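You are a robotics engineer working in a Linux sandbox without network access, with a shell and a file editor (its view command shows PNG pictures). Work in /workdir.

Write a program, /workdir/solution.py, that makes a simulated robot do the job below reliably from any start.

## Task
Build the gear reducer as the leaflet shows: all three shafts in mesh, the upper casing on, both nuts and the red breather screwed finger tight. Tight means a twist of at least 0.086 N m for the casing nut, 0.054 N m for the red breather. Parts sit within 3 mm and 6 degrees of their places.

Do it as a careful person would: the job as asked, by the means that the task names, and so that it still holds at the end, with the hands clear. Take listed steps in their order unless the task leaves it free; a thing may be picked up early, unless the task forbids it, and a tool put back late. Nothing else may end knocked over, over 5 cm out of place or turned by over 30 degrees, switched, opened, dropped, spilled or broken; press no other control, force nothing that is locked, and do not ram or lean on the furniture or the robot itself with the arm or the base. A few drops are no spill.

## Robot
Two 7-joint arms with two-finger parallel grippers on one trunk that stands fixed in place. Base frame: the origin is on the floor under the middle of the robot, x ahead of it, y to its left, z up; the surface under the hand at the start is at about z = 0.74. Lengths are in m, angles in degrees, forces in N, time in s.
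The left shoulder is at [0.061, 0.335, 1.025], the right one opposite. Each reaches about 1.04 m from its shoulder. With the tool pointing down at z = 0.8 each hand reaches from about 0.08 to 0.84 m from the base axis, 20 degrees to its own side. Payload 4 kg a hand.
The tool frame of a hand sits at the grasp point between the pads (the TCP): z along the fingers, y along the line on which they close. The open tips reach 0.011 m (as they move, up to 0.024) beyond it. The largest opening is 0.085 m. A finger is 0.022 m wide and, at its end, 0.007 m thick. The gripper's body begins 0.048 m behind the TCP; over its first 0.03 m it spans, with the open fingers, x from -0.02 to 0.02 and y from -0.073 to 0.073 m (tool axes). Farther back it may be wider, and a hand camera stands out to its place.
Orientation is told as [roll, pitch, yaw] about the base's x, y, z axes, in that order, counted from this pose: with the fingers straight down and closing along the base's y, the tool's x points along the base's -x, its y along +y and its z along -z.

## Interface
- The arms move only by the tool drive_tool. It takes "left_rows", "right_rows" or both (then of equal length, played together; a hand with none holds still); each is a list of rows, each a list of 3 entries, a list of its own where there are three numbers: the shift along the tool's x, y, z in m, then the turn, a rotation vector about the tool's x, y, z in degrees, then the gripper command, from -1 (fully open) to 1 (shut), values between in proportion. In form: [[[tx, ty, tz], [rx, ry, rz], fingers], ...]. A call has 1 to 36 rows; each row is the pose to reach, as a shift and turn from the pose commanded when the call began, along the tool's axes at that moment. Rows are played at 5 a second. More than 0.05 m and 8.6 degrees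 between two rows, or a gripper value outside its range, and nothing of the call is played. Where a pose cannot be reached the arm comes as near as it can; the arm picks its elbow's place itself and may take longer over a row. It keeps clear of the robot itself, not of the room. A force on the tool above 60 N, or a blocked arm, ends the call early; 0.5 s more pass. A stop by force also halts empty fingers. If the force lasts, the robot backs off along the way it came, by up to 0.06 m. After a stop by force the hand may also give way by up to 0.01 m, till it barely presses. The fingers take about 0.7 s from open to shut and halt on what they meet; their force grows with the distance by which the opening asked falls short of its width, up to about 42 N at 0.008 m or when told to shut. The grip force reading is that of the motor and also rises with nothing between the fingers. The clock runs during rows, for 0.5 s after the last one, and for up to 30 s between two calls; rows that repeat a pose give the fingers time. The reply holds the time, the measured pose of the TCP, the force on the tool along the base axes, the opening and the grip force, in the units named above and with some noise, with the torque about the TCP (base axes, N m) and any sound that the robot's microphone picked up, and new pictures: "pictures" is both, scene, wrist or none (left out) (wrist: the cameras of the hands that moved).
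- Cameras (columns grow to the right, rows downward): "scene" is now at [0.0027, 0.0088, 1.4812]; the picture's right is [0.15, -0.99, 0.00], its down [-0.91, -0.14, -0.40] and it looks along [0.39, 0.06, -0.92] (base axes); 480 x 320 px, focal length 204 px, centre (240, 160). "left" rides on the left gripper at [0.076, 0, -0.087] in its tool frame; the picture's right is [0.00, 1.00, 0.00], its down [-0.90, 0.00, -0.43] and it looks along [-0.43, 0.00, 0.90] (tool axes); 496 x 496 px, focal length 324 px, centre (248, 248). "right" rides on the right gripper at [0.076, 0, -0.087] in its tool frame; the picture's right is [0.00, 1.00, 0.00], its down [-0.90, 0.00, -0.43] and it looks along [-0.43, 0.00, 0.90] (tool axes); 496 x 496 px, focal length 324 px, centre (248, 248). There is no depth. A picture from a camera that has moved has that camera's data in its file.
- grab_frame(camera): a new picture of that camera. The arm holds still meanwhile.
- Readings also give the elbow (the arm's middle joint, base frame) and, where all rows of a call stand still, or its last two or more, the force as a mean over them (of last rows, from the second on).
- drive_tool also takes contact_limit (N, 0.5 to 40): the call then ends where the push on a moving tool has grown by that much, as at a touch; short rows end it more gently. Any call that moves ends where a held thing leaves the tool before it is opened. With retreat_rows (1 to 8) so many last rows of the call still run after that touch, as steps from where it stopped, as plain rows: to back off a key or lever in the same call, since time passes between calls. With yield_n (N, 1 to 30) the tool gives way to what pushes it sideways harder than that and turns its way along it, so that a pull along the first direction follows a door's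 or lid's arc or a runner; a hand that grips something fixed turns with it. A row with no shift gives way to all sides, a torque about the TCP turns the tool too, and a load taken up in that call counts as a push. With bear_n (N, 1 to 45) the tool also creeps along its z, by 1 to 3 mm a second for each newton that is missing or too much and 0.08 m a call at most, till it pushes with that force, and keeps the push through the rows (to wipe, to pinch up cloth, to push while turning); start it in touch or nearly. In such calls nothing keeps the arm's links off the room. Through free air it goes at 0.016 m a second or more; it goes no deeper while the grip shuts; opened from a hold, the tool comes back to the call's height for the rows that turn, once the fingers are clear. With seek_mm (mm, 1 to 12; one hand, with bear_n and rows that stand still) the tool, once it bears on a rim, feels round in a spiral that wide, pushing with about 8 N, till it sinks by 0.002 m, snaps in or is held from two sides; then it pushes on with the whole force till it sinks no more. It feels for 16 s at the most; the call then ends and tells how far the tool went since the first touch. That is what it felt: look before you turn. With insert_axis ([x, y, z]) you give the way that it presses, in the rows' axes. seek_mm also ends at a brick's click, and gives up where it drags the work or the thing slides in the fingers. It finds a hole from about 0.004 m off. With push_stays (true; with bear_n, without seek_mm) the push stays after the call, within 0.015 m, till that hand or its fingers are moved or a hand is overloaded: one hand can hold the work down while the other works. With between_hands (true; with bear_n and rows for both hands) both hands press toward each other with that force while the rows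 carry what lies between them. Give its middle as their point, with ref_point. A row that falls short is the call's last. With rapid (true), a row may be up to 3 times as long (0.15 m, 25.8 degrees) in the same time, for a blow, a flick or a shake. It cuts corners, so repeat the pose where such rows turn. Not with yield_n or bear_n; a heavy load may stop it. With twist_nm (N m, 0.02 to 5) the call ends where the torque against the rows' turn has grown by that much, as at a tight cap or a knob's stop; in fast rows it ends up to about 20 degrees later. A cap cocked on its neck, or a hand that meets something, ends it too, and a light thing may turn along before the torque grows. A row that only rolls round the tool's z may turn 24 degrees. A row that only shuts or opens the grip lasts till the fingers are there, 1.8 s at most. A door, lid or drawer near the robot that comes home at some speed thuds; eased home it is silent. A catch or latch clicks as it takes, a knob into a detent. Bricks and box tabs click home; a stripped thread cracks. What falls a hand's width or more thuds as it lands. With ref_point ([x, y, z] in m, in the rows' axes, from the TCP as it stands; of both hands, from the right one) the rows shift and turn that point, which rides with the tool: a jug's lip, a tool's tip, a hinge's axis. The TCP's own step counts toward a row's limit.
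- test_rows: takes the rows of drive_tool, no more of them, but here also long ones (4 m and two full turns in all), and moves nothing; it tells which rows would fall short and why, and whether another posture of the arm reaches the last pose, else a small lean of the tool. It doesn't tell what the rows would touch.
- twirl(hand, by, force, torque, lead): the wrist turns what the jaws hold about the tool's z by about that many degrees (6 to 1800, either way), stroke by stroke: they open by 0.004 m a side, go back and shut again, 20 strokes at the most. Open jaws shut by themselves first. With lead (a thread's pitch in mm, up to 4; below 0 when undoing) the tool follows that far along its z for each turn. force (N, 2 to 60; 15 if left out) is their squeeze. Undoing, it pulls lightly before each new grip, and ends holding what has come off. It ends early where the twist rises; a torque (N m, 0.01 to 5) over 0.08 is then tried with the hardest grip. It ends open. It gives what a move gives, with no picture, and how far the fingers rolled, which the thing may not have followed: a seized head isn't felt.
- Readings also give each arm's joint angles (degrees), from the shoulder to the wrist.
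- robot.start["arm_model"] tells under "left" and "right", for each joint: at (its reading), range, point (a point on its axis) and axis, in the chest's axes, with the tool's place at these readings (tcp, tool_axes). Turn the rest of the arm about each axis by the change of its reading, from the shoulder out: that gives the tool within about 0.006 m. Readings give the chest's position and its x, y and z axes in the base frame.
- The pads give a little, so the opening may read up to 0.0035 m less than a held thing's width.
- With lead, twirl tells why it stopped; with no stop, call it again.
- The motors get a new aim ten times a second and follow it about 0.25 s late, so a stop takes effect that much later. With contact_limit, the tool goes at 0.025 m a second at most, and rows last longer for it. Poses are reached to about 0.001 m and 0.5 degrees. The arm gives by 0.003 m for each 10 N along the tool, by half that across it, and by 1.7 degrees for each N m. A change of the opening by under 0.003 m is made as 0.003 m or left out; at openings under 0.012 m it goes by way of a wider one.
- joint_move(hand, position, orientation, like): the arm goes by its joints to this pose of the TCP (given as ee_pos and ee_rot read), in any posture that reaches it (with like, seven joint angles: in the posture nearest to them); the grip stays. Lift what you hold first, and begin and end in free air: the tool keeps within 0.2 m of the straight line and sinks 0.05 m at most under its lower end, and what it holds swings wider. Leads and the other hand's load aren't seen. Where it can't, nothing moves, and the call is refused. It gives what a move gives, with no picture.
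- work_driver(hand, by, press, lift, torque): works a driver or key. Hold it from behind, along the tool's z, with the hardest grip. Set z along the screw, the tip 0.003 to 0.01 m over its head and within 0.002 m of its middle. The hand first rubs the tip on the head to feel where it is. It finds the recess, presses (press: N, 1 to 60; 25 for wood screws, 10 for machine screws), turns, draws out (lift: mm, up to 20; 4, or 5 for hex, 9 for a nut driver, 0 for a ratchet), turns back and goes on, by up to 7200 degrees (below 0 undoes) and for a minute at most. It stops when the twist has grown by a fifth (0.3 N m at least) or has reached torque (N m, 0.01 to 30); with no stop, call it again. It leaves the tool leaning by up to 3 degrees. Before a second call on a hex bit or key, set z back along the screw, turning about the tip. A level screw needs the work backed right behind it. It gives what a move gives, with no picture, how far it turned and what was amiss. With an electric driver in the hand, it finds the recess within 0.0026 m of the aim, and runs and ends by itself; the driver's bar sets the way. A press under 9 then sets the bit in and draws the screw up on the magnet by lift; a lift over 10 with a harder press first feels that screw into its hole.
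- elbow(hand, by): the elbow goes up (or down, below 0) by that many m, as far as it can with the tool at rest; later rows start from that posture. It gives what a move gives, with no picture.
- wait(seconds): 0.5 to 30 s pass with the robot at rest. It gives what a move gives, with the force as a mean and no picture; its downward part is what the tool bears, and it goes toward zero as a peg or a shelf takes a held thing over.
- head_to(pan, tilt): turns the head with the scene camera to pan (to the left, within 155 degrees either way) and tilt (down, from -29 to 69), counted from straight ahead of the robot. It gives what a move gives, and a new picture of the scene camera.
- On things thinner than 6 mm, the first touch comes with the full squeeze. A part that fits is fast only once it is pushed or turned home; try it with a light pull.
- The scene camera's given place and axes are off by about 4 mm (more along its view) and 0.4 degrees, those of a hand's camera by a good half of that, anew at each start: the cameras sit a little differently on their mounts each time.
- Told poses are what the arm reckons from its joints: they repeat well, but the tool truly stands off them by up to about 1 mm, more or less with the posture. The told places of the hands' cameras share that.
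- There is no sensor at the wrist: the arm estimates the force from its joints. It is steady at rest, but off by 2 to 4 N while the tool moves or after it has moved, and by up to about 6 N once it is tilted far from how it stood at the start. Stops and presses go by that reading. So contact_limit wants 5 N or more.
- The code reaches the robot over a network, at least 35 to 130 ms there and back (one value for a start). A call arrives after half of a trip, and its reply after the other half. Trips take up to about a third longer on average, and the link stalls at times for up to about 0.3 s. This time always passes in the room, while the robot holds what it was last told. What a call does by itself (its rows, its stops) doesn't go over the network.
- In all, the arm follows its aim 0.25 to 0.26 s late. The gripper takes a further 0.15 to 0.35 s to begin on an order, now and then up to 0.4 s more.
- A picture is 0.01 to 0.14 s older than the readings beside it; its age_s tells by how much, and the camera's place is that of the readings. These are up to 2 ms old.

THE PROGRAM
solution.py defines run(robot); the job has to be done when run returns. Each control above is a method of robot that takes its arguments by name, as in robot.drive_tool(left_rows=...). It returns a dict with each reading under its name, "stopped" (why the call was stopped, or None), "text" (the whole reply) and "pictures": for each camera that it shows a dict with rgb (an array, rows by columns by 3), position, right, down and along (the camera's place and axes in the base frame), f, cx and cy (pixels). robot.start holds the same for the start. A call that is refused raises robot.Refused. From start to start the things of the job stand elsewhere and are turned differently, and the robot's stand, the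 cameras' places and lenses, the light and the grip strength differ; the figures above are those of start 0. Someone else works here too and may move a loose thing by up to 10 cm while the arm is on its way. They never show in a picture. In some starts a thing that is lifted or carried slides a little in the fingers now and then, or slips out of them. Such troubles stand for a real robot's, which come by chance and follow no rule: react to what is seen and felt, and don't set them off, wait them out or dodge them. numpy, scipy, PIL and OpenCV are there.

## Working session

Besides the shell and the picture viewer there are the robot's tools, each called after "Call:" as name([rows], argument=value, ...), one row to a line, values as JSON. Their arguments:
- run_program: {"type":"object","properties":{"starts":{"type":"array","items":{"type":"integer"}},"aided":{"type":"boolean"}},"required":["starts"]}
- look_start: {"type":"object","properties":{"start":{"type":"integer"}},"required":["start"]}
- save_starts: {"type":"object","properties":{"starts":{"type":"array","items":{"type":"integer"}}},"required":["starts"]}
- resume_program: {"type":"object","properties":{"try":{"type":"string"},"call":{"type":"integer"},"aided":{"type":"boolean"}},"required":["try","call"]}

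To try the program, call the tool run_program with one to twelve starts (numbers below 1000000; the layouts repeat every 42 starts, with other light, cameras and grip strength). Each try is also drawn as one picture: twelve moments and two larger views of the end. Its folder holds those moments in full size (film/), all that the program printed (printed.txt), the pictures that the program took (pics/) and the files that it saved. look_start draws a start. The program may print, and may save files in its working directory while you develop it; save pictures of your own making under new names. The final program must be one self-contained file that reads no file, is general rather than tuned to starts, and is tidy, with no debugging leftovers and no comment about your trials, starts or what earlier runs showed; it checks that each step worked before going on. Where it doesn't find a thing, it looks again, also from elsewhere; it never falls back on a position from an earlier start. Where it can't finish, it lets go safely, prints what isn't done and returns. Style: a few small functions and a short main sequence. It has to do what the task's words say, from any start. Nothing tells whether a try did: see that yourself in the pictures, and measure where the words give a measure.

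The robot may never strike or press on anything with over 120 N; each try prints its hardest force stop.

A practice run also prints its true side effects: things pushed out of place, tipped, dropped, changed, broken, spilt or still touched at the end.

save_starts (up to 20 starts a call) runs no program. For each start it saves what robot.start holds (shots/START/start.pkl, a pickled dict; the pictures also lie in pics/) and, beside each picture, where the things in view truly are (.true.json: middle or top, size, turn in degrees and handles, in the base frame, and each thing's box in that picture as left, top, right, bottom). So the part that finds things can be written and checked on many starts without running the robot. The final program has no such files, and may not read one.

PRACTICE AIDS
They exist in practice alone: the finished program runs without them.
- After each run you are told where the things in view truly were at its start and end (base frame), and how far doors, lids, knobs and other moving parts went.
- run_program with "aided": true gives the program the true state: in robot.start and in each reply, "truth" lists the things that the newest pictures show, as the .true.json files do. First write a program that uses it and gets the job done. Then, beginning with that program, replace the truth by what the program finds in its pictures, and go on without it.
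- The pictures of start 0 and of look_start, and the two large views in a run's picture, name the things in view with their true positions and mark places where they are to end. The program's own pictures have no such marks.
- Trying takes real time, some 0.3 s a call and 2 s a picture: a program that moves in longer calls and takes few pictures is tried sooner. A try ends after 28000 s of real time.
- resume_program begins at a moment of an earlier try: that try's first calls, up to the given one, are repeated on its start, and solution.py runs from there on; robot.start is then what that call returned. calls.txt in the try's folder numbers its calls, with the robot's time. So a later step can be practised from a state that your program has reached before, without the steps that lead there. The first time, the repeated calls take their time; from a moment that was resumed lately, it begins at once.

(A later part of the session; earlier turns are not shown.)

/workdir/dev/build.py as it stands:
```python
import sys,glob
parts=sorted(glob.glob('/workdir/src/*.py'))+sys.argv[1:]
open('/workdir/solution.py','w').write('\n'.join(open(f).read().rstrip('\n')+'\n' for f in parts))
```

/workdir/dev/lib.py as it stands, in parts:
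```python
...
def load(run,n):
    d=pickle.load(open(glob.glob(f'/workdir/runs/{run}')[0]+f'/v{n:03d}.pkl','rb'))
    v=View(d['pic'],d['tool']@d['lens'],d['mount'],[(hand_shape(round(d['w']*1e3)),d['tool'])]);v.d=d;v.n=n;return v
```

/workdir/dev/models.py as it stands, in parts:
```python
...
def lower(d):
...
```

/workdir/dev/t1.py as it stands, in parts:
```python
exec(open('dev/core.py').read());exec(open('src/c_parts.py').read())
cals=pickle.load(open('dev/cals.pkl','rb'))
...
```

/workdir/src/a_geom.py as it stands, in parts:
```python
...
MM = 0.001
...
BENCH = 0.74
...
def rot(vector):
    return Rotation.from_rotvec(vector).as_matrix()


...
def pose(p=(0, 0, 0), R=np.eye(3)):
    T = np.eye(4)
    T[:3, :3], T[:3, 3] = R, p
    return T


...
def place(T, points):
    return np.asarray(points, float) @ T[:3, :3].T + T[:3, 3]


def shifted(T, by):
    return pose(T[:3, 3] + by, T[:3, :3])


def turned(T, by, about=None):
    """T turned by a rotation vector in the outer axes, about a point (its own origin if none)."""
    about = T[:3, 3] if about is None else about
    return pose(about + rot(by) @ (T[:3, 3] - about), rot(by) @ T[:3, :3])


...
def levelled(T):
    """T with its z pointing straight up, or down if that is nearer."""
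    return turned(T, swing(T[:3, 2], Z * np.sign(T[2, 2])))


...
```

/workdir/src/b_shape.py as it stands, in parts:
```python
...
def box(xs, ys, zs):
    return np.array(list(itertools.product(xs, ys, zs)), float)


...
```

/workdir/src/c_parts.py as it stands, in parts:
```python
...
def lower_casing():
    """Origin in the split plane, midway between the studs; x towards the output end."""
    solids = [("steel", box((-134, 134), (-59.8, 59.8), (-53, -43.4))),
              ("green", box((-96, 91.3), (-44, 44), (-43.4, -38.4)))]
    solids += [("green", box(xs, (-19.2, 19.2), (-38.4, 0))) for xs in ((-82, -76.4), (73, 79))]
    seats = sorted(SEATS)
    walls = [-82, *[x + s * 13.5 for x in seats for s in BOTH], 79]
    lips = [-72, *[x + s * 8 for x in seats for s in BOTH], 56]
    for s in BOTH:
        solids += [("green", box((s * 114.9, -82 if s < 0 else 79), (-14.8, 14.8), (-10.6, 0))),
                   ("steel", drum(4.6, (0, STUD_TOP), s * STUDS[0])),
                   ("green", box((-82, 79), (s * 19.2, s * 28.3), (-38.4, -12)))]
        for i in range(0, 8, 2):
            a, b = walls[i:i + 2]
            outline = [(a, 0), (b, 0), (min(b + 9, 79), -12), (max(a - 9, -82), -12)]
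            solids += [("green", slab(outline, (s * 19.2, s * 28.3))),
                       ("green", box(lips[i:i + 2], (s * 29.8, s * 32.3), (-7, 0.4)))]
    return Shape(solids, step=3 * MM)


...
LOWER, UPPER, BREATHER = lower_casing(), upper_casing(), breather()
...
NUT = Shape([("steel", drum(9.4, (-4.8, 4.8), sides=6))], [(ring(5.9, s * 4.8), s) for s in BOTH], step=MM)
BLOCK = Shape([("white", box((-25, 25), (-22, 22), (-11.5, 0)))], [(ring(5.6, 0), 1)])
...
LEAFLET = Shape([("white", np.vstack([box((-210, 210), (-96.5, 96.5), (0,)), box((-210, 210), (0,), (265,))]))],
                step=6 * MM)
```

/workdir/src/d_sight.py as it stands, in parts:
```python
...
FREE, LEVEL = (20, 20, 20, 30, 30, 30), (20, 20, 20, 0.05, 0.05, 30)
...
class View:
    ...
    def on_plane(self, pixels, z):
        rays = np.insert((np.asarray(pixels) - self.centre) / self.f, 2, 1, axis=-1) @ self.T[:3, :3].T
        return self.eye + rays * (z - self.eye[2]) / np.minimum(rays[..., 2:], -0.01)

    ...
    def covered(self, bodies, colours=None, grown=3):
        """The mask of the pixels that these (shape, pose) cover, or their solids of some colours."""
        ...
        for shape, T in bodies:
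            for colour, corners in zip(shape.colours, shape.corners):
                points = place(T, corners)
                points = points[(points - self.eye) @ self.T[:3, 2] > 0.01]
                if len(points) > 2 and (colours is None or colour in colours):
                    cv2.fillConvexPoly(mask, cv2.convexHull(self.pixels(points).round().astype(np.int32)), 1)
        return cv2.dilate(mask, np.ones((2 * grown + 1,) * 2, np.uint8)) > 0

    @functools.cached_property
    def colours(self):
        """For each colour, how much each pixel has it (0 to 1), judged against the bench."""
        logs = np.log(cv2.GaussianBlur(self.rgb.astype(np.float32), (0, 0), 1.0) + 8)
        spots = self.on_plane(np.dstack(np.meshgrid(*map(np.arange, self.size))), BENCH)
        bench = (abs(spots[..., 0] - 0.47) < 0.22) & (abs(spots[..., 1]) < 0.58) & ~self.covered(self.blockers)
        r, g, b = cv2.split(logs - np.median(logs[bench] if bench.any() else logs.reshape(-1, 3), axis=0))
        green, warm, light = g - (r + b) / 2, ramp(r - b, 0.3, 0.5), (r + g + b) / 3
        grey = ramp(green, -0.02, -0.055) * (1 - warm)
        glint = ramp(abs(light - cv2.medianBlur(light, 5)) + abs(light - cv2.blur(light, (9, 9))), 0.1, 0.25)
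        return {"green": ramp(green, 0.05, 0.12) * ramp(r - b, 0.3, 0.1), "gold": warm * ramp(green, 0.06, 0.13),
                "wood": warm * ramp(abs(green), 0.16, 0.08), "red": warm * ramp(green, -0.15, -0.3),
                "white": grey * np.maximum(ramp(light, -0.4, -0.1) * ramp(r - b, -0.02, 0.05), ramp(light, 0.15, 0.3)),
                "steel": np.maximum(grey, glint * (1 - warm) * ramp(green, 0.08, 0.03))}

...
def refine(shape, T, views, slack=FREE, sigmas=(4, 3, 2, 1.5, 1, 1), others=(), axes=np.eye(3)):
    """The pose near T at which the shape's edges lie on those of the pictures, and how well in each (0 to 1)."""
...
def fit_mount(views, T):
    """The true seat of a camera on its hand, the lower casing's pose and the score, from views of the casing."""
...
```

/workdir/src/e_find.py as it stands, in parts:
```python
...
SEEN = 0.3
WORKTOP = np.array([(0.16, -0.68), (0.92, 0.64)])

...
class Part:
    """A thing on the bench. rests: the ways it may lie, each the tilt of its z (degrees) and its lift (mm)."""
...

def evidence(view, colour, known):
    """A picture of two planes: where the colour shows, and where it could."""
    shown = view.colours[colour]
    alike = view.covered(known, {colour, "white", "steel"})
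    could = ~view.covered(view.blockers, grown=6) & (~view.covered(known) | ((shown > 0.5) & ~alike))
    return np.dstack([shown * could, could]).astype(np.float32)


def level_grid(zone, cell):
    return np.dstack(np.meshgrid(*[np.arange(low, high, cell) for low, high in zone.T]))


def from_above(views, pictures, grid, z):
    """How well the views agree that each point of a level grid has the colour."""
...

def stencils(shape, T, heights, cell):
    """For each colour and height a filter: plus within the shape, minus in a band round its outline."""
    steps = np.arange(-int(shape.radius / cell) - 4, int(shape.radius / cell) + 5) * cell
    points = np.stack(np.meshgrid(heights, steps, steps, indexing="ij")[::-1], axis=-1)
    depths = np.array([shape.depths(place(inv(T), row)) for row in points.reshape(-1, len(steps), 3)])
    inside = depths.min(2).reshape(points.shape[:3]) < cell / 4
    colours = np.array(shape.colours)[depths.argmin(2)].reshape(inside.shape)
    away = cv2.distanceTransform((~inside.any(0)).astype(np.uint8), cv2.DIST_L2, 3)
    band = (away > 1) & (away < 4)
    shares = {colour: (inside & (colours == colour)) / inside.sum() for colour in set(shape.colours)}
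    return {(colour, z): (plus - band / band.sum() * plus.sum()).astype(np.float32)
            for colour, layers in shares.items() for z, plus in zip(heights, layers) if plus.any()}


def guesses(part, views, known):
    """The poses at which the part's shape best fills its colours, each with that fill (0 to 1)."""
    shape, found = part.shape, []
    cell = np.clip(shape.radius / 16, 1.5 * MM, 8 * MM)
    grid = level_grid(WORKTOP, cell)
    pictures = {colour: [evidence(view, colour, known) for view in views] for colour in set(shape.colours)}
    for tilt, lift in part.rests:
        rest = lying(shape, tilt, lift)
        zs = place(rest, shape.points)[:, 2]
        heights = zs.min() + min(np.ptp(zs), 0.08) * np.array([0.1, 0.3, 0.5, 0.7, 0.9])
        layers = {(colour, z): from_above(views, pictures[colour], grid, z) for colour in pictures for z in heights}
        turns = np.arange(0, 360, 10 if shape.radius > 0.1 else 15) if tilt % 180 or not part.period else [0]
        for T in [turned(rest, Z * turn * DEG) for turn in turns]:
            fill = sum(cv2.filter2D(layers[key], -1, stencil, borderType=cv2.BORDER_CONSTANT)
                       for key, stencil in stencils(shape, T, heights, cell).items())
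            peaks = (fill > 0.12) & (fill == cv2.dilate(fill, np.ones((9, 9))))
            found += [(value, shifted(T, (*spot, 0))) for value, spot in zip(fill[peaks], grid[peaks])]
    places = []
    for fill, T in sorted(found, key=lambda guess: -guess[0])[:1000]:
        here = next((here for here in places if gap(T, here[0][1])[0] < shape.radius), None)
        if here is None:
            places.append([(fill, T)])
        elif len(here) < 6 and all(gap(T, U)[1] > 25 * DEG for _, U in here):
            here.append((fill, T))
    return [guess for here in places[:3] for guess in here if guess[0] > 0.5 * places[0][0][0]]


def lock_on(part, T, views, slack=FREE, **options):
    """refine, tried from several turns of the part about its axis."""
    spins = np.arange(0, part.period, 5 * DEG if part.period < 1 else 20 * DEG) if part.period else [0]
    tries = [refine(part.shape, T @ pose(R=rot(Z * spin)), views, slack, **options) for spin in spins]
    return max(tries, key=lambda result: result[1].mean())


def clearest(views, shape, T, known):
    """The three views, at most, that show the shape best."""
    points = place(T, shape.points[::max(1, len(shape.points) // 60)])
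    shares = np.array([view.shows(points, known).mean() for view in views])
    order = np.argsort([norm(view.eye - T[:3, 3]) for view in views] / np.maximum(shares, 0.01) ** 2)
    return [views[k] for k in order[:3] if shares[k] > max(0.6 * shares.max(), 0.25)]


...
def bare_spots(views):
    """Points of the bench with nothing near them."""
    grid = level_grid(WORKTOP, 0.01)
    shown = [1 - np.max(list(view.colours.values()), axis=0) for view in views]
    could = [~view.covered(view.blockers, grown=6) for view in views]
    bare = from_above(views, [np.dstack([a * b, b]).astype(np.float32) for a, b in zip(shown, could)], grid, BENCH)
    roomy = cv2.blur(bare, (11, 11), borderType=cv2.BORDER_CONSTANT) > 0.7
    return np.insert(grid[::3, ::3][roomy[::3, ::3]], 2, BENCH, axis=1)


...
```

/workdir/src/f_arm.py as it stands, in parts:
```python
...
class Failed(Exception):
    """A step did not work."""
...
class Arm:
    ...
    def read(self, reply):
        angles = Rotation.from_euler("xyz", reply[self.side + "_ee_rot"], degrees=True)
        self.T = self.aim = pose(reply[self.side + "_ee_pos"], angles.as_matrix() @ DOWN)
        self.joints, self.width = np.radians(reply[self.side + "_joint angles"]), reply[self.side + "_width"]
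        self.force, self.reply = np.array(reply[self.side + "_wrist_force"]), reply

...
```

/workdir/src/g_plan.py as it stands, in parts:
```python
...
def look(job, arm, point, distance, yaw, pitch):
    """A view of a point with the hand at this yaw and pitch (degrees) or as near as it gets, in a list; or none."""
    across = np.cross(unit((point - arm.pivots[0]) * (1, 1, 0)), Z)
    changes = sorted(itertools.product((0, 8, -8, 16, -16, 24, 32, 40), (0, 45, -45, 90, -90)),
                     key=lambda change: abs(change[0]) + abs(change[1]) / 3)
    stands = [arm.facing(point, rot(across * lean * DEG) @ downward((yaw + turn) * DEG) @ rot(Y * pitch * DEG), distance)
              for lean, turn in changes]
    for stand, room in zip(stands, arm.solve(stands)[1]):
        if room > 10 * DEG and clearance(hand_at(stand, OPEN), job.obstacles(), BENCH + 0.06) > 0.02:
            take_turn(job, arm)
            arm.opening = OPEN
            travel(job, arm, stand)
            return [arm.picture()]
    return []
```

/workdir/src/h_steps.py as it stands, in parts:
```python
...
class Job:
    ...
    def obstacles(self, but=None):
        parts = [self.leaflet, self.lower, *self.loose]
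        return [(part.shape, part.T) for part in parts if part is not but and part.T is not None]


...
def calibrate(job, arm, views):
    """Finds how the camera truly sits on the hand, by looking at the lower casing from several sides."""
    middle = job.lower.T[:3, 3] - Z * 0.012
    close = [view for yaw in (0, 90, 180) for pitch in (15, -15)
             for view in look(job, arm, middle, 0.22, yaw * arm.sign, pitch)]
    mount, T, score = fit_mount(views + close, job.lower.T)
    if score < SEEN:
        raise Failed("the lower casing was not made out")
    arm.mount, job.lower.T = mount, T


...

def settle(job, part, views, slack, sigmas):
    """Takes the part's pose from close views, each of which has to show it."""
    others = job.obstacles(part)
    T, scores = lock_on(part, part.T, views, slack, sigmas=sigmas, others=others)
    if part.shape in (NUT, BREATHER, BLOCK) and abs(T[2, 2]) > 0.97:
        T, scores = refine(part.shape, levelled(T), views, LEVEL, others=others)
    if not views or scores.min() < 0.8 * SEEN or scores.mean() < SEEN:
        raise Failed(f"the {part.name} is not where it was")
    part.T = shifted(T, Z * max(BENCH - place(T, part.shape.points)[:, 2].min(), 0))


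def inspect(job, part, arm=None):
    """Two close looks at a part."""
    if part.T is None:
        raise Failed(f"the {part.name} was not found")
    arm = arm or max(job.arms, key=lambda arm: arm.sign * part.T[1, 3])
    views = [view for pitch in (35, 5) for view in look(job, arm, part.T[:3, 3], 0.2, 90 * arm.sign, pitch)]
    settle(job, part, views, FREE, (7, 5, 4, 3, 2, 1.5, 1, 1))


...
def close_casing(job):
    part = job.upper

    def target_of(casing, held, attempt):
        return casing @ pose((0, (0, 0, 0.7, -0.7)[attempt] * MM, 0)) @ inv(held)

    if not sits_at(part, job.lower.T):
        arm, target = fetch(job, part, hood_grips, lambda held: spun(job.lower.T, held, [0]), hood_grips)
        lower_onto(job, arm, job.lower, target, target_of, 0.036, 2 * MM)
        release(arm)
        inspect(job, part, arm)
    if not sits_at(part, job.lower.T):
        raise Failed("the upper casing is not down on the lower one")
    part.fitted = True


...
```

View /workdir/dev/m.png

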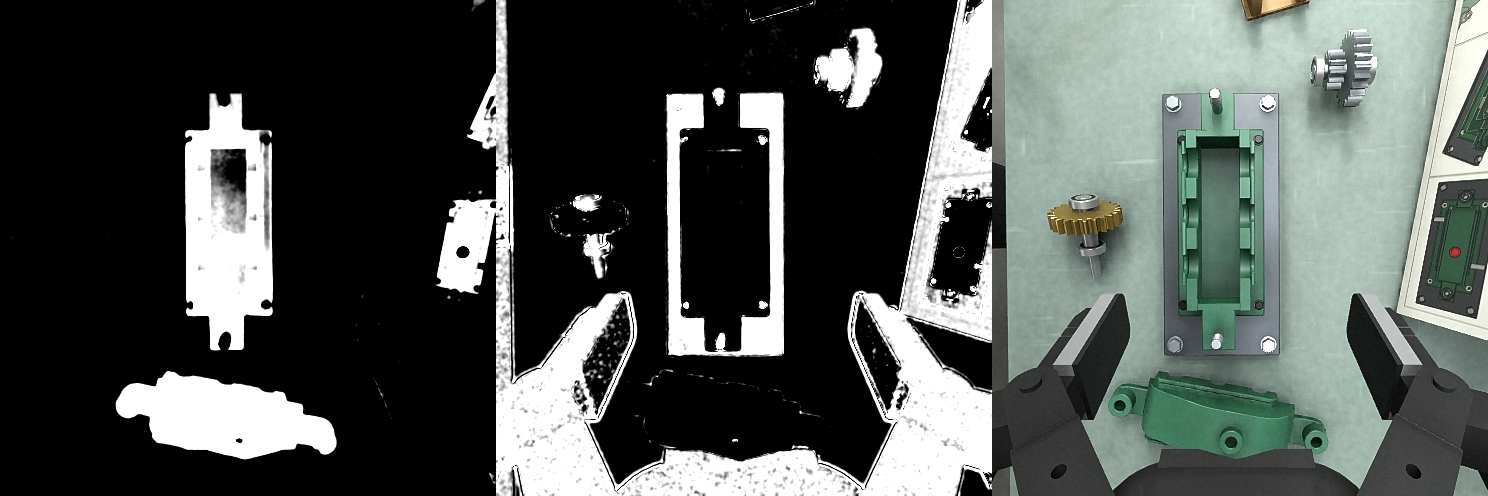

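```bash
cd /workdir && python3 - <<'E'
def sub(p, a, b):
    s=open(p).read(); assert s.count(a)==1, (p, a, s.count(a)); open(p,'w').write(s.replace(a,b))
sub('src/c_parts.py','box((-96, 91.3), (-44, 44), (-43.4, -38.4))','box((-96, 91.3), (-44, 44), (-52.9, -38.4))')
sub('src/d_sight.py','''    @functools.cached_property
    def colours(self):''','''    def within(self, zone):
        """The mask of the pixels that look at a zone of the bench, given by two corners."""
        spots = self.on_plane(np.dstack(np.meshgrid(*map(np.arange, self.size))), BENCH)[..., :2]
        return np.all((spots > zone[0]) & (spots < zone[1]), axis=2)

    @functools.cached_property
    def colours(self):''')
sub('src/d_sight.py','''        spots = self.on_plane(np.dstack(np.meshgrid(*map(np.arange, self.size))), BENCH)
        bench = (abs(spots[..., 0] - 0.47) < 0.22) & (abs(spots[..., 1]) < 0.58) & ~self.covered(self.blockers)
''','''        bench = self.within([(0.25, -0.58), (0.69, 0.58)]) & ~self.covered(self.blockers)
''')
sub('src/e_find.py','WORKTOP = np.array([(0.16, -0.68), (0.92, 0.64)])','REACH = np.array([(0.12, -0.7), (0.92, 0.7)])')
sub('src/e_find.py','''def evidence(view, colour, known):''','''def evidence(view, colour, known, zone):''')
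sub('src/e_find.py','''    could = ~view.covered(view.blockers, grown=6) & (~view.covered(known) | ((shown > 0.5) & ~alike))
''','''    could = ~view.covered(view.blockers, grown=6) & (~view.covered(known) | ((shown > 0.5) & ~alike))
    could &= view.within(zone)
''')
sub('src/e_find.py','''def stencils(''','''def bare_bench(views):
    """A level grid, and the mask of its points that are bare bench."""
    grid = level_grid(REACH, 0.01)
    shown = [1 - np.max(list(view.colours.values()), axis=0) for view in views]
    could = [~view.covered(view.blockers, grown=6) for view in views]
    bare = from_above(views, [np.dstack([a * b, b]).astype(np.float32) for a, b in zip(shown, could)], grid, BENCH)
    labels = cv2.connectedComponents((bare > 0.4).astype(np.uint8), connectivity=4)[1]
    return grid, labels == np.bincount(labels[labels > 0], minlength=1).argmax()


def stencils(''')
sub('src/e_find.py','''    grid = level_grid(WORKTOP, cell)
    pictures = {colour: [evidence(view, colour, known) for view in views] for colour in set(shape.colours)}
''','''    grid, bare = bare_bench(views)
    zone = np.array([grid[bare].min(0), grid[bare].max(0)])
    grid = level_grid(zone, cell)
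    pictures = {colour: [evidence(view, colour, known, zone) for view in views] for colour in set(shape.colours)}
''')
sub('src/e_find.py','''    grid = level_grid(WORKTOP, 0.01)
    shown = [1 - np.max(list(view.colours.values()), axis=0) for view in views]
    could = [~view.covered(view.blockers, grown=6) for view in views]
    bare = from_above(views, [np.dstack([a * b, b]).astype(np.float32) for a, b in zip(shown, could)], grid, BENCH)
    roomy = cv2.blur(bare, (11, 11), borderType=cv2.BORDER_CONSTANT) > 0.7
''','''    grid, bare = bare_bench(views)
    roomy = cv2.blur(bare.astype(np.float32), (11, 11), borderType=cv2.BORDER_CONSTANT) > 0.9
''')
sub('src/g_plan.py','(0, 45, -45, 90, -90)),','(0, 45, -45, 90, -90, 135, -135)),')
sub('src/h_steps.py','''def settle(job, part, views, slack, sigmas):
    """Takes the part's pose from close views, each of which has to show it."""
    others = job.obstacles(part)
    T, scores = lock_on(part, part.T, views, slack, sigmas=sigmas, others=others)
    if part.shape in (NUT, BREATHER, BLOCK) and abs(T[2, 2]) > 0.97:
        T, scores = refine(part.shape, levelled(T), views, LEVEL, others=others)
    if not views or scores.min() < 0.8 * SEEN or scores.mean() < SEEN:
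        raise Failed(f"the {part.name} is not where it was")
    part.T = shifted(T, Z * max(BENCH - place(T, part.shape.points)[:, 2].min(), 0))
''','''def over_bench(shape, T):
    return place(T, shape.points)[:, 2].min() - BENCH


def settle(job, part, views):
    """Takes the part's pose from close views, each of which has to show it. Small parts keep the way they rest."""
    T, slack = part.T, list(FREE)
    if part.shape.radius < 0.04:
        if abs(T[2, 2]) > 0.97:
            T, slack = levelled(T), list(LEVEL)
        if over_bench(part.shape, T) < 3 * MM:
            T, slack[2] = shifted(T, -Z * over_bench(part.shape, T)), 0.05
    T, scores = lock_on(part, T, views, slack, sigmas=(7, 5, 4, 3, 2, 1.5, 1, 1), others=job.obstacles(part))
    if not views or scores.min() < 0.8 * SEEN or scores.mean() < SEEN:
        raise Failed(f"the {part.name} is not where it was")
    if part.shape is NUT and T[2, 2] < 0:
        T = T @ pose(R=rot(X * np.pi))
    part.T = shifted(T, -Z * min(over_bench(part.shape, T), 0))
''')
sub('src/h_steps.py','''    views = [view for pitch in (35, 5) for view in look(job, arm, part.T[:3, 3], 0.2, 90 * arm.sign, pitch)]
    settle(job, part, views, FREE, (7, 5, 4, 3, 2, 1.5, 1, 1))
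''','''    settle(job, part, [view for pitch in (35, 5) for view in look(job, arm, part.T[:3, 3], 0.2, 90 * arm.sign, pitch)])
''')
sub('src/h_steps.py','''        raise Failed("the upper casing is not down on the lower one")
    part.fitted = True''','''        raise Failed("the upper casing is not down on the lower one")
    part.T, part.fitted = levelled(part.T), True''')
E
cat > dev/o2.py <<'E'
exec(open('/workdir/dev/lib.py').read())
run='015*'
for lo in (1,19):
  V=[load(run,n) for n in range(lo,lo+18)]
  leaf=V[0].d['parts'][0]
  known=[(LEAFLET,leaf)]
  part=Part('lower',LOWER)
  g,b=bare_bench(V);print(g[b].min(0),g[b].max(0),len(bare_spots(V)))
  for fill,T in guesses(part,V,known):
    near=clearest(V,LOWER,T,known)
    U,s=refine(LOWER,T,near,LEVEL,(8,6,4,3,2),known)
    W,s2=refine(LOWER,U,near,LEVEL,others=known)
    print(round(fill,2),T[:3,3].round(3),T[:2,0].round(2),[v.n for v in near],U[:3,3].round(3),s.round(2),s2.round(2))
cv2.imwrite('dev/m.png',cv2.resize(np.uint8(255*b.T[::-1,::-1]),None,fx=5,fy=5,interpolation=0))
E
python3 dev/o2.py
```

```text
[ 0.25 -0.7 ] [0.91 0.65] 458
0.66 [ 0.482 -0.052  0.793] [0. 1.] [11, 10, 2] [ 0.48  -0.054  0.789] [0.66 0.55 0.53] [0.51 0.42 0.38]
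0.66 [ 0.482 -0.052  0.793] [-0. -1.] [11, 10, 2] [ 0.48  -0.056  0.79 ] [0.75 0.73 0.61] [0.6  0.63 0.49]
0.36 [ 0.482 -0.052  0.793] [ 0.5  -0.87] [11, 10, 2] [ 0.481 -0.05   0.792] [0.13 0.13 0.1 ] [0.08 0.08 0.05]
0.36 [ 0.482 -0.052  0.793] [-0.5   0.87] [11, 2, 10] [ 0.482 -0.052  0.792] [0.13 0.1  0.13] [0.08 0.06 0.07]
0.35 [ 0.482 -0.052  0.793] [0.5  0.87] [11, 2, 1] [ 0.482 -0.052  0.792] [0.13 0.11 0.11] [0.09 0.07 0.07]
0.35 [ 0.474 -0.052  0.793] [-0.5  -0.87] [11, 2, 10] [ 0.474 -0.053  0.794] [0.14 0.1  0.12] [0.08 0.05 0.07]
0.35 [ 0.49  -0.26   0.793] [ 0.98 -0.17] [14, 15] [ 0.493 -0.26   0.781] [0.22 0.22] [0.15 0.15]
0.35 [ 0.49  -0.26   0.793] [-0.98  0.17] [14, 15, 13] [ 0.49  -0.26   0.782] [0.2  0.21 0.24] [0.13 0.13 0.17]
[ 0.26 -0.68] [0.91 0.65] 380
0.65 [ 0.476 -0.056  0.793] [-0. -1.] [29, 20, 28] [ 0.48  -0.057  0.789] [0.72 0.66 0.74] [0.6  0.48 0.62]
0.64 [ 0.476 -0.056  0.793] [0. 1.] [29, 20, 28] [ 0.48  -0.055  0.789] [0.57 0.51 0.58] [0.41 0.36 0.46]
0.37 [ 0.476 -0.056  0.793] [ 0.5  -0.87] [20, 29, 28] [ 0.475 -0.056  0.792] [0.11 0.12 0.12] [0.07 0.08 0.07]
0.37 [ 0.476 -0.056  0.793] [-0.5   0.87] [20, 29] [ 0.475 -0.056  0.789] [0.1  0.11] [0.06 0.06]
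```

```bash
cd /workdir && python3 - <<'E'
def sub(p, a, b):
    s=open(p).read(); assert s.count(a)==1, (p, a, s.count(a)); open(p,'w').write(s.replace(a,b))
sub('src/h_steps.py','''    mount, T, score = fit_mount(views + close, job.lower.T)
    if score < SEEN:
        raise Failed("the lower casing was not made out")
    arm.mount, job.lower.T = mount, T
''','''    fits = [fit_mount(views + close, turned(job.lower.T, Z * turn)) for turn in (0, np.pi)]
    mount, T, score = max(fits, key=lambda fit: fit[2])
    if score < SEEN:
        raise Failed("the lower casing was not made out")
    arm.mount, job.lower.T = mount, T
    for view in views:
        view.mount = mount
''')
E
cat > dev/s.py <<'E'
import sys,glob,re
# summary of runs: python3 dev/s.py 016 [pattern]
pat=sys.argv[2] if len(sys.argv)>2 else r'MISHAP|GIVEN|relay|seated|short|pull|touch|FAILED|plan .* none'
for d in sorted(glob.glob(f'/workdir/runs/{sys.argv[1]}*')):
    print('==',d.split('/')[-1])
    line=''
    for l in open(d+'/log.txt'):
        if not l.startswith('#'): call=l.split()[0]; continue
        l=l[2:].strip()
        if l.startswith('STEP'):
            if line: print(line)
            line=f'{l[5]}@{call}:'
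        elif re.search(pat,l):
            l=re.sub(r'(-?\d+\.\d)\d+',r'\1',l)
            if l.startswith('seated'): l=l.split(' z')[0]
            line+=' | '+l[:90]+(f' @{call}' if 'MISHAP' in l else '')
    print(line)
E
python3 dev/build.py dev/hooks.py
```

```text
(no output)
```

Call:
run_program(starts=[1,3,6,12,25,28], aided=true)

```text
start 1: the program ran to its end; ended at 1588 s after 506 calls; force stops 0; side effects: none; picture: runs/016_start1/film.png
truly, at the start (base frame, m): output shaft middle [0.737, 0.12, 0.762], turned -88.0 degrees; countershaft middle [0.746, -0.076, 0.772], turned 89.0 degrees; pinion shaft middle [0.554, 0.232, 0.782], turned -93.0 degrees; upper casing middle [0.681, -0.349, 0.764], turned -109.0 degrees; casing nut middle [0.698, -0.16, 0.745], turned 109.0 degrees; casing nut middle [0.49, -0.089, 0.745], turned -19.0 degrees; red breather middle [0.445, -0.233, 0.75], turned 71.0 degrees; shaft rest middle [0.563, 0.153, 0.758], turned -93.0 degrees; plug block middle [0.545, -0.43, 0.746], turned -90.0 degrees
truly, at the end (base frame, m): upper casing middle [0.579, -0.108, 0.818], turned -90.0 degrees; red breather middle [0.579, -0.122, 0.848], turned -75.0 degrees; plug block middle [0.545, -0.43, 0.746], turned -90.0 degrees
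the countershaft is not where it was
the countershaft is not in its seat
the right arm did not get where it was sent
the upper casing is not down on the lower one
The gear reducer is built.

start 3: the program ran to its end; ended at 1299 s after 485 calls; force stops 0; side effects: gr nut1 on the floor; picture: runs/016_start3/film.png
truly, at the start (base frame, m): output shaft middle [0.595, 0.126, 0.762], turned -80.0 degrees; countershaft middle [0.291, 0.148, 0.772], turned 77.0 degrees; pinion shaft middle [0.408, 0.299, 0.782], turned -82.0 degrees; upper casing middle [0.282, -0.085, 0.764], turned -96.0 degrees; casing nut middle [0.485, -0.375, 0.745], turned 68.0 degrees; red breather middle [0.537, -0.07, 0.75], turned -92.0 degrees; shaft rest middle [0.433, 0.224, 0.758], turned -82.0 degrees; plug block middle [0.395, -0.38, 0.746], turned -90.0 degrees
truly, at the end (base frame, m): upper casing middle [0.43, -0.058, 0.818], turned -90.0 degrees; shaft rest middle [0.431, 0.26, 0.758], turned -84.0 degrees; plug block middle [0.395, -0.38, 0.746], turned -90.0 degrees
the left arm did not get where it was sent
the fingers missed the casing nut
the right arm did not get where it was sent
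the casing nut is not where it was
no way was found to take the casing nut
solution.py:531: RuntimeWarning: Mean of empty slice.
  return max(tries, key=lambda result: result[1].mean())
  ret = ret.dtype.type(ret / rcount)
the casing nut is not where it was
the casing nut is not where it was
row 8 steps farther than a row can; nothing moved
Not done: second nut, red breather

start 6: the program ran to its end; ended at 2426 s after 731 calls; force stops 0; side effects: none; picture: runs/016_start6/film.png
truly, at the start (base frame, m): output shaft middle [0.667, 0.137, 0.762], turned 30.0 degrees; countershaft middle [0.425, 0.14, 0.772], turned 154.0 degrees; pinion shaft middle [0.608, 0.462, 0.782], turned -56.0 degrees; upper casing middle [0.747, -0.238, 0.764], turned -131.0 degrees; casing nut middle [0.431, -0.248, 0.745], turned 65.0 degrees; casing nut middle [0.705, -0.084, 0.745], turned -139.0 degrees; red breather middle [0.638, -0.082, 0.75], turned -160.0 degrees; plug block middle [0.545, -0.23, 0.746], turned -90.0 degrees; shaft rest middle [0.663, 0.406, 0.758], turned -56.0 degrees
truly, at the end (base frame, m): upper casing middle [0.581, 0.092, 0.818], turned -90.0 degrees; casing nut middle [0.431, -0.249, 0.745], turned 57.0 degrees; shaft rest middle [0.663, 0.406, 0.758], turned -56.0 degrees
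the casing nut does not get tight
the casing nut does not get tight
the casing nut does not get tight
the casing nut does not get tight
the casing nut has shifted in the fingers
the casing nut has shifted in the fingers
the casing nut has shifted in the fingers
the casing nut has shifted in the fingers
the casing nut has shifted in the fingers
the left arm did not get where it was sent
Not done: second nut, red breather

start 12: the program ran to its end; ended at 1139 s after 320 calls; force stops 0; side effects: none; picture: runs/016_start12/film.png
truly, at the start (base frame, m): output shaft middle [0.745, -0.1, 0.762], turned -130.0 degrees; countershaft middle [0.513, 0.006, 0.772], turned 83.0 degrees; pinion shaft middle [0.581, 0.275, 0.782], turned -127.0 degrees; upper casing middle [0.717, -0.418, 0.764], turned -40.0 degrees; casing nut middle [0.515, -0.434, 0.745], turned 160.0 degrees; casing nut middle [0.69, -0.214, 0.745], turned -123.0 degrees; red breather middle [0.476, -0.131, 0.75], turned 71.0 degrees; plug block middle [0.545, -0.38, 0.746], turned -90.0 degrees; shaft rest middle [0.545, 0.204, 0.758], turned -127.0 degrees
truly, at the end (base frame, m): output shaft middle [0.595, -0.095, 0.794], turned -90.0 degrees; countershaft middle [0.58, -0.05, 0.794], turned -90.0 degrees; pinion shaft middle [0.566, -0.005, 0.794], turned -90.0 degrees; upper casing middle [0.58, -0.058, 0.818], turned -90.0 degrees; red breather middle [0.58, -0.072, 0.848], turned -74.0 degrees; plug block middle [0.545, -0.38, 0.746], turned -90.0 degrees
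The gear reducer is built.

start 25: the program ran to its end; ended at 1682 s after 573 calls; force stops 0; side effects: none; picture: runs/016_start25/film.png
truly, at the start (base frame, m): output shaft middle [0.616, 0.329, 0.762], turned 135.0 degrees; countershaft middle [0.317, 0.118, 0.766], turned -162.0 degrees; pinion shaft middle [0.392, 0.487, 0.782], turned -73.0 degrees; upper casing middle [0.631, 0.02, 0.764], turned 92.0 degrees; shaft rest middle [0.428, 0.416, 0.758], turned -73.0 degrees; plug block middle [0.445, -0.23, 0.746], turned -90.0 degrees
truly, at the end (base frame, m): upper casing middle [0.481, 0.092, 0.818], turned -90.0 degrees; red breather middle [0.481, 0.078, 0.848], turned -57.0 degrees; shaft rest middle [0.428, 0.416, 0.758], turned -73.0 degrees
the casing nut has shifted in the fingers
the casing nut has shifted in the fingers
the casing nut has shifted in the fingers
the casing nut has shifted in the fingers
the casing nut has shifted in the fingers
The gear reducer is built.

start 28: the program ran to its end; ended at 1232 s after 349 calls; force stops 0; side effects: none; picture: runs/016_start28/film.png
truly, at the start (base frame, m): output shaft middle [0.544, 0.061, 0.768], turned 155.0 degrees; countershaft middle [0.364, 0.088, 0.772], turned -73.0 degrees; pinion shaft middle [0.457, 0.332, 0.782], turned -61.0 degrees; upper casing middle [0.605, -0.318, 0.764], turned 140.0 degrees; casing nut middle [0.575, -0.115, 0.745], turned 49.0 degrees; casing nut middle [0.43, -0.308, 0.745], turned 103.0 degrees; red breather middle [0.597, -0.035, 0.75], turned 56.0 degrees; shaft rest middle [0.507, 0.27, 0.758], turned -61.0 degrees; plug block middle [0.445, -0.38, 0.746], turned -90.0 degrees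; leaflet middle [0.775, 0.038, 0.873], turned -91.0 degrees
truly, at the end (base frame, m): upper casing middle [0.48, -0.058, 0.818], turned -90.0 degrees; plug block middle [0.445, -0.38, 0.746], turned -90.0 degrees; shaft rest middle [0.507, 0.271, 0.758], turned -61.0 degrees
the casing nut is not where it was
The gear reducer is built.
```

```bash
cd /workdir; python3 dev/s.py 016 | cut -c1-900
```

```text
== 016_start1
1@0:
2@65: | plan output shaft none | relay output shaft [2.4s] | short -0.0
3@107: | MISHAP the countershaft is not where it was @115 | short -0.2 | MISHAP the countershaft is not in its seat @179 | MISHAP the right arm did not get where it was sent @233
4@274: | short -0.1
5@297: | short 0.0 | MISHAP the upper casing is not down on the lower one @320 | short 0.0
6@382: | touch -0.4 | pull 6.0 | seated [-0.4, 0.4, -1.2]
7@416: | touch -0.3 | pull 6.0 | seated [-0.4, 0.4, -0.9]
8@448: | short 0.2 | touch -0.0 | pull 6.0 | seated [-0.1, -0.3, -0.1]
== 016_start12
1@0:
2@66: | short 0.5
3@91: | plan countershaft none | relay countershaft [2.5s] | short 0.1
4@132: | short -0.0
5@154: | short 0.5
6@176: | touch -1.9 | pull 6.0 | seated [-0.1, 0.0, -0.5]
7@210: | touch -0.4 | pull 6.0 | seated [-0.4, -0.7, 0.5]
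8@247: | plan red breather none | relay red breather [8.1s] | short 0.7 | touch -0.5 | pull 6.0 | seated [0.2, -0.2, 0.5]
== 016_start25
1@0:
2@67: | short 0.2
3@90: | short 0.1
4@112: | short 0.1
5@136: | short 0.7
6@158: | MISHAP the casing nut has shifted in the fingers @168 | touch -0.7 | pull 6.0 | seated [-0.3, -0.8, -0.5]
7@249: | MISHAP the casing nut has shifted in the fingers @259 | MISHAP the casing nut has shifted in the fingers @317 | MISHAP the casing nut has shifted in the fingers @375 | MISHAP the casing nut has shifted in the fingers @433 | touch 0.0 | pull 6.0 | seated [-0.2, -0.8, -0.1]
8@513: | short 2.1 | touch -0.7 | pull 6.0 | seated [0.8, 0.4, -0.4]
== 016_start28
1@0:
2@66: | short 0.6
3@89: | short 0.0
4@111: | short 0.0
5@135: | short 0.5
6@158: | MISHAP the casing nut is not where it was @166 | touch -1.1 | pull 6.0 | seated [-0.2, 0.0, 0.1]
7@240: | touch -0.0 | pull 6.0 | seated [-0.3, 0.1, 0.1]
8@271: | plan red breather none | relay red breather [7.1s] | short 1.4 | touch 0.1 | pull 6.0 | seated [0.2, -0.2, 0.4]
== 016_start3
1@0:
2@65: | short 0.2
3@87: | short -0.0
4@112: | MISHAP the left arm did not get where it was sent @126 | short 0.0
5@190: | short 0.5
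6@213: | touch -1.6 | pull 6.0 | seated [-0.1, -0.2, -1.4]
7@251: | plan casing nut none | relay FAILED the fingers missed the casing nut | MISHAP the fingers missed the casing nut @259 | MISHAP the right arm did not get where it was sent @312 | MISHAP the casing nut is not where it was @357 | plan casing nut none | relay FAILED no way was found to take the casing nut | MISHAP no way was found to take the casing nut @401 | MISHAP the casing nut is not where it was @441 | MISHAP the casing nut is not where it was @483 | GIVEN UP 7 call 483 cpu 164
== 016_start6
1@0:
2@65: | short 0.0
3@87: | short 0.0
4@110: | short -0.2
5@132: | short 0.6
6@155: | touch -0.4 | pull 6.0 | MISHAP the casing nut does not get tight @192 | MISHAP the casing nut does not get tight @261 | MISHAP the casing nut does not get tight @331 | MISHAP the casing nut does not get tight @400 | seated [0.1, -0.2, -0.9]
7@465: | MISHAP the casing nut has shifted in the fingers @478 | MISHAP the casing nut has shifted in the fingers @540 | MISHAP the casing nut has shifted in the fingers @599 | MISHAP the casing nut has shifted in the fingers @658 | MISHAP the casing nut has shifted in the fingers @718 | MISHAP the left arm did not get where it was sent @726 | GIVEN UP 7 call 726 cpu 81
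```

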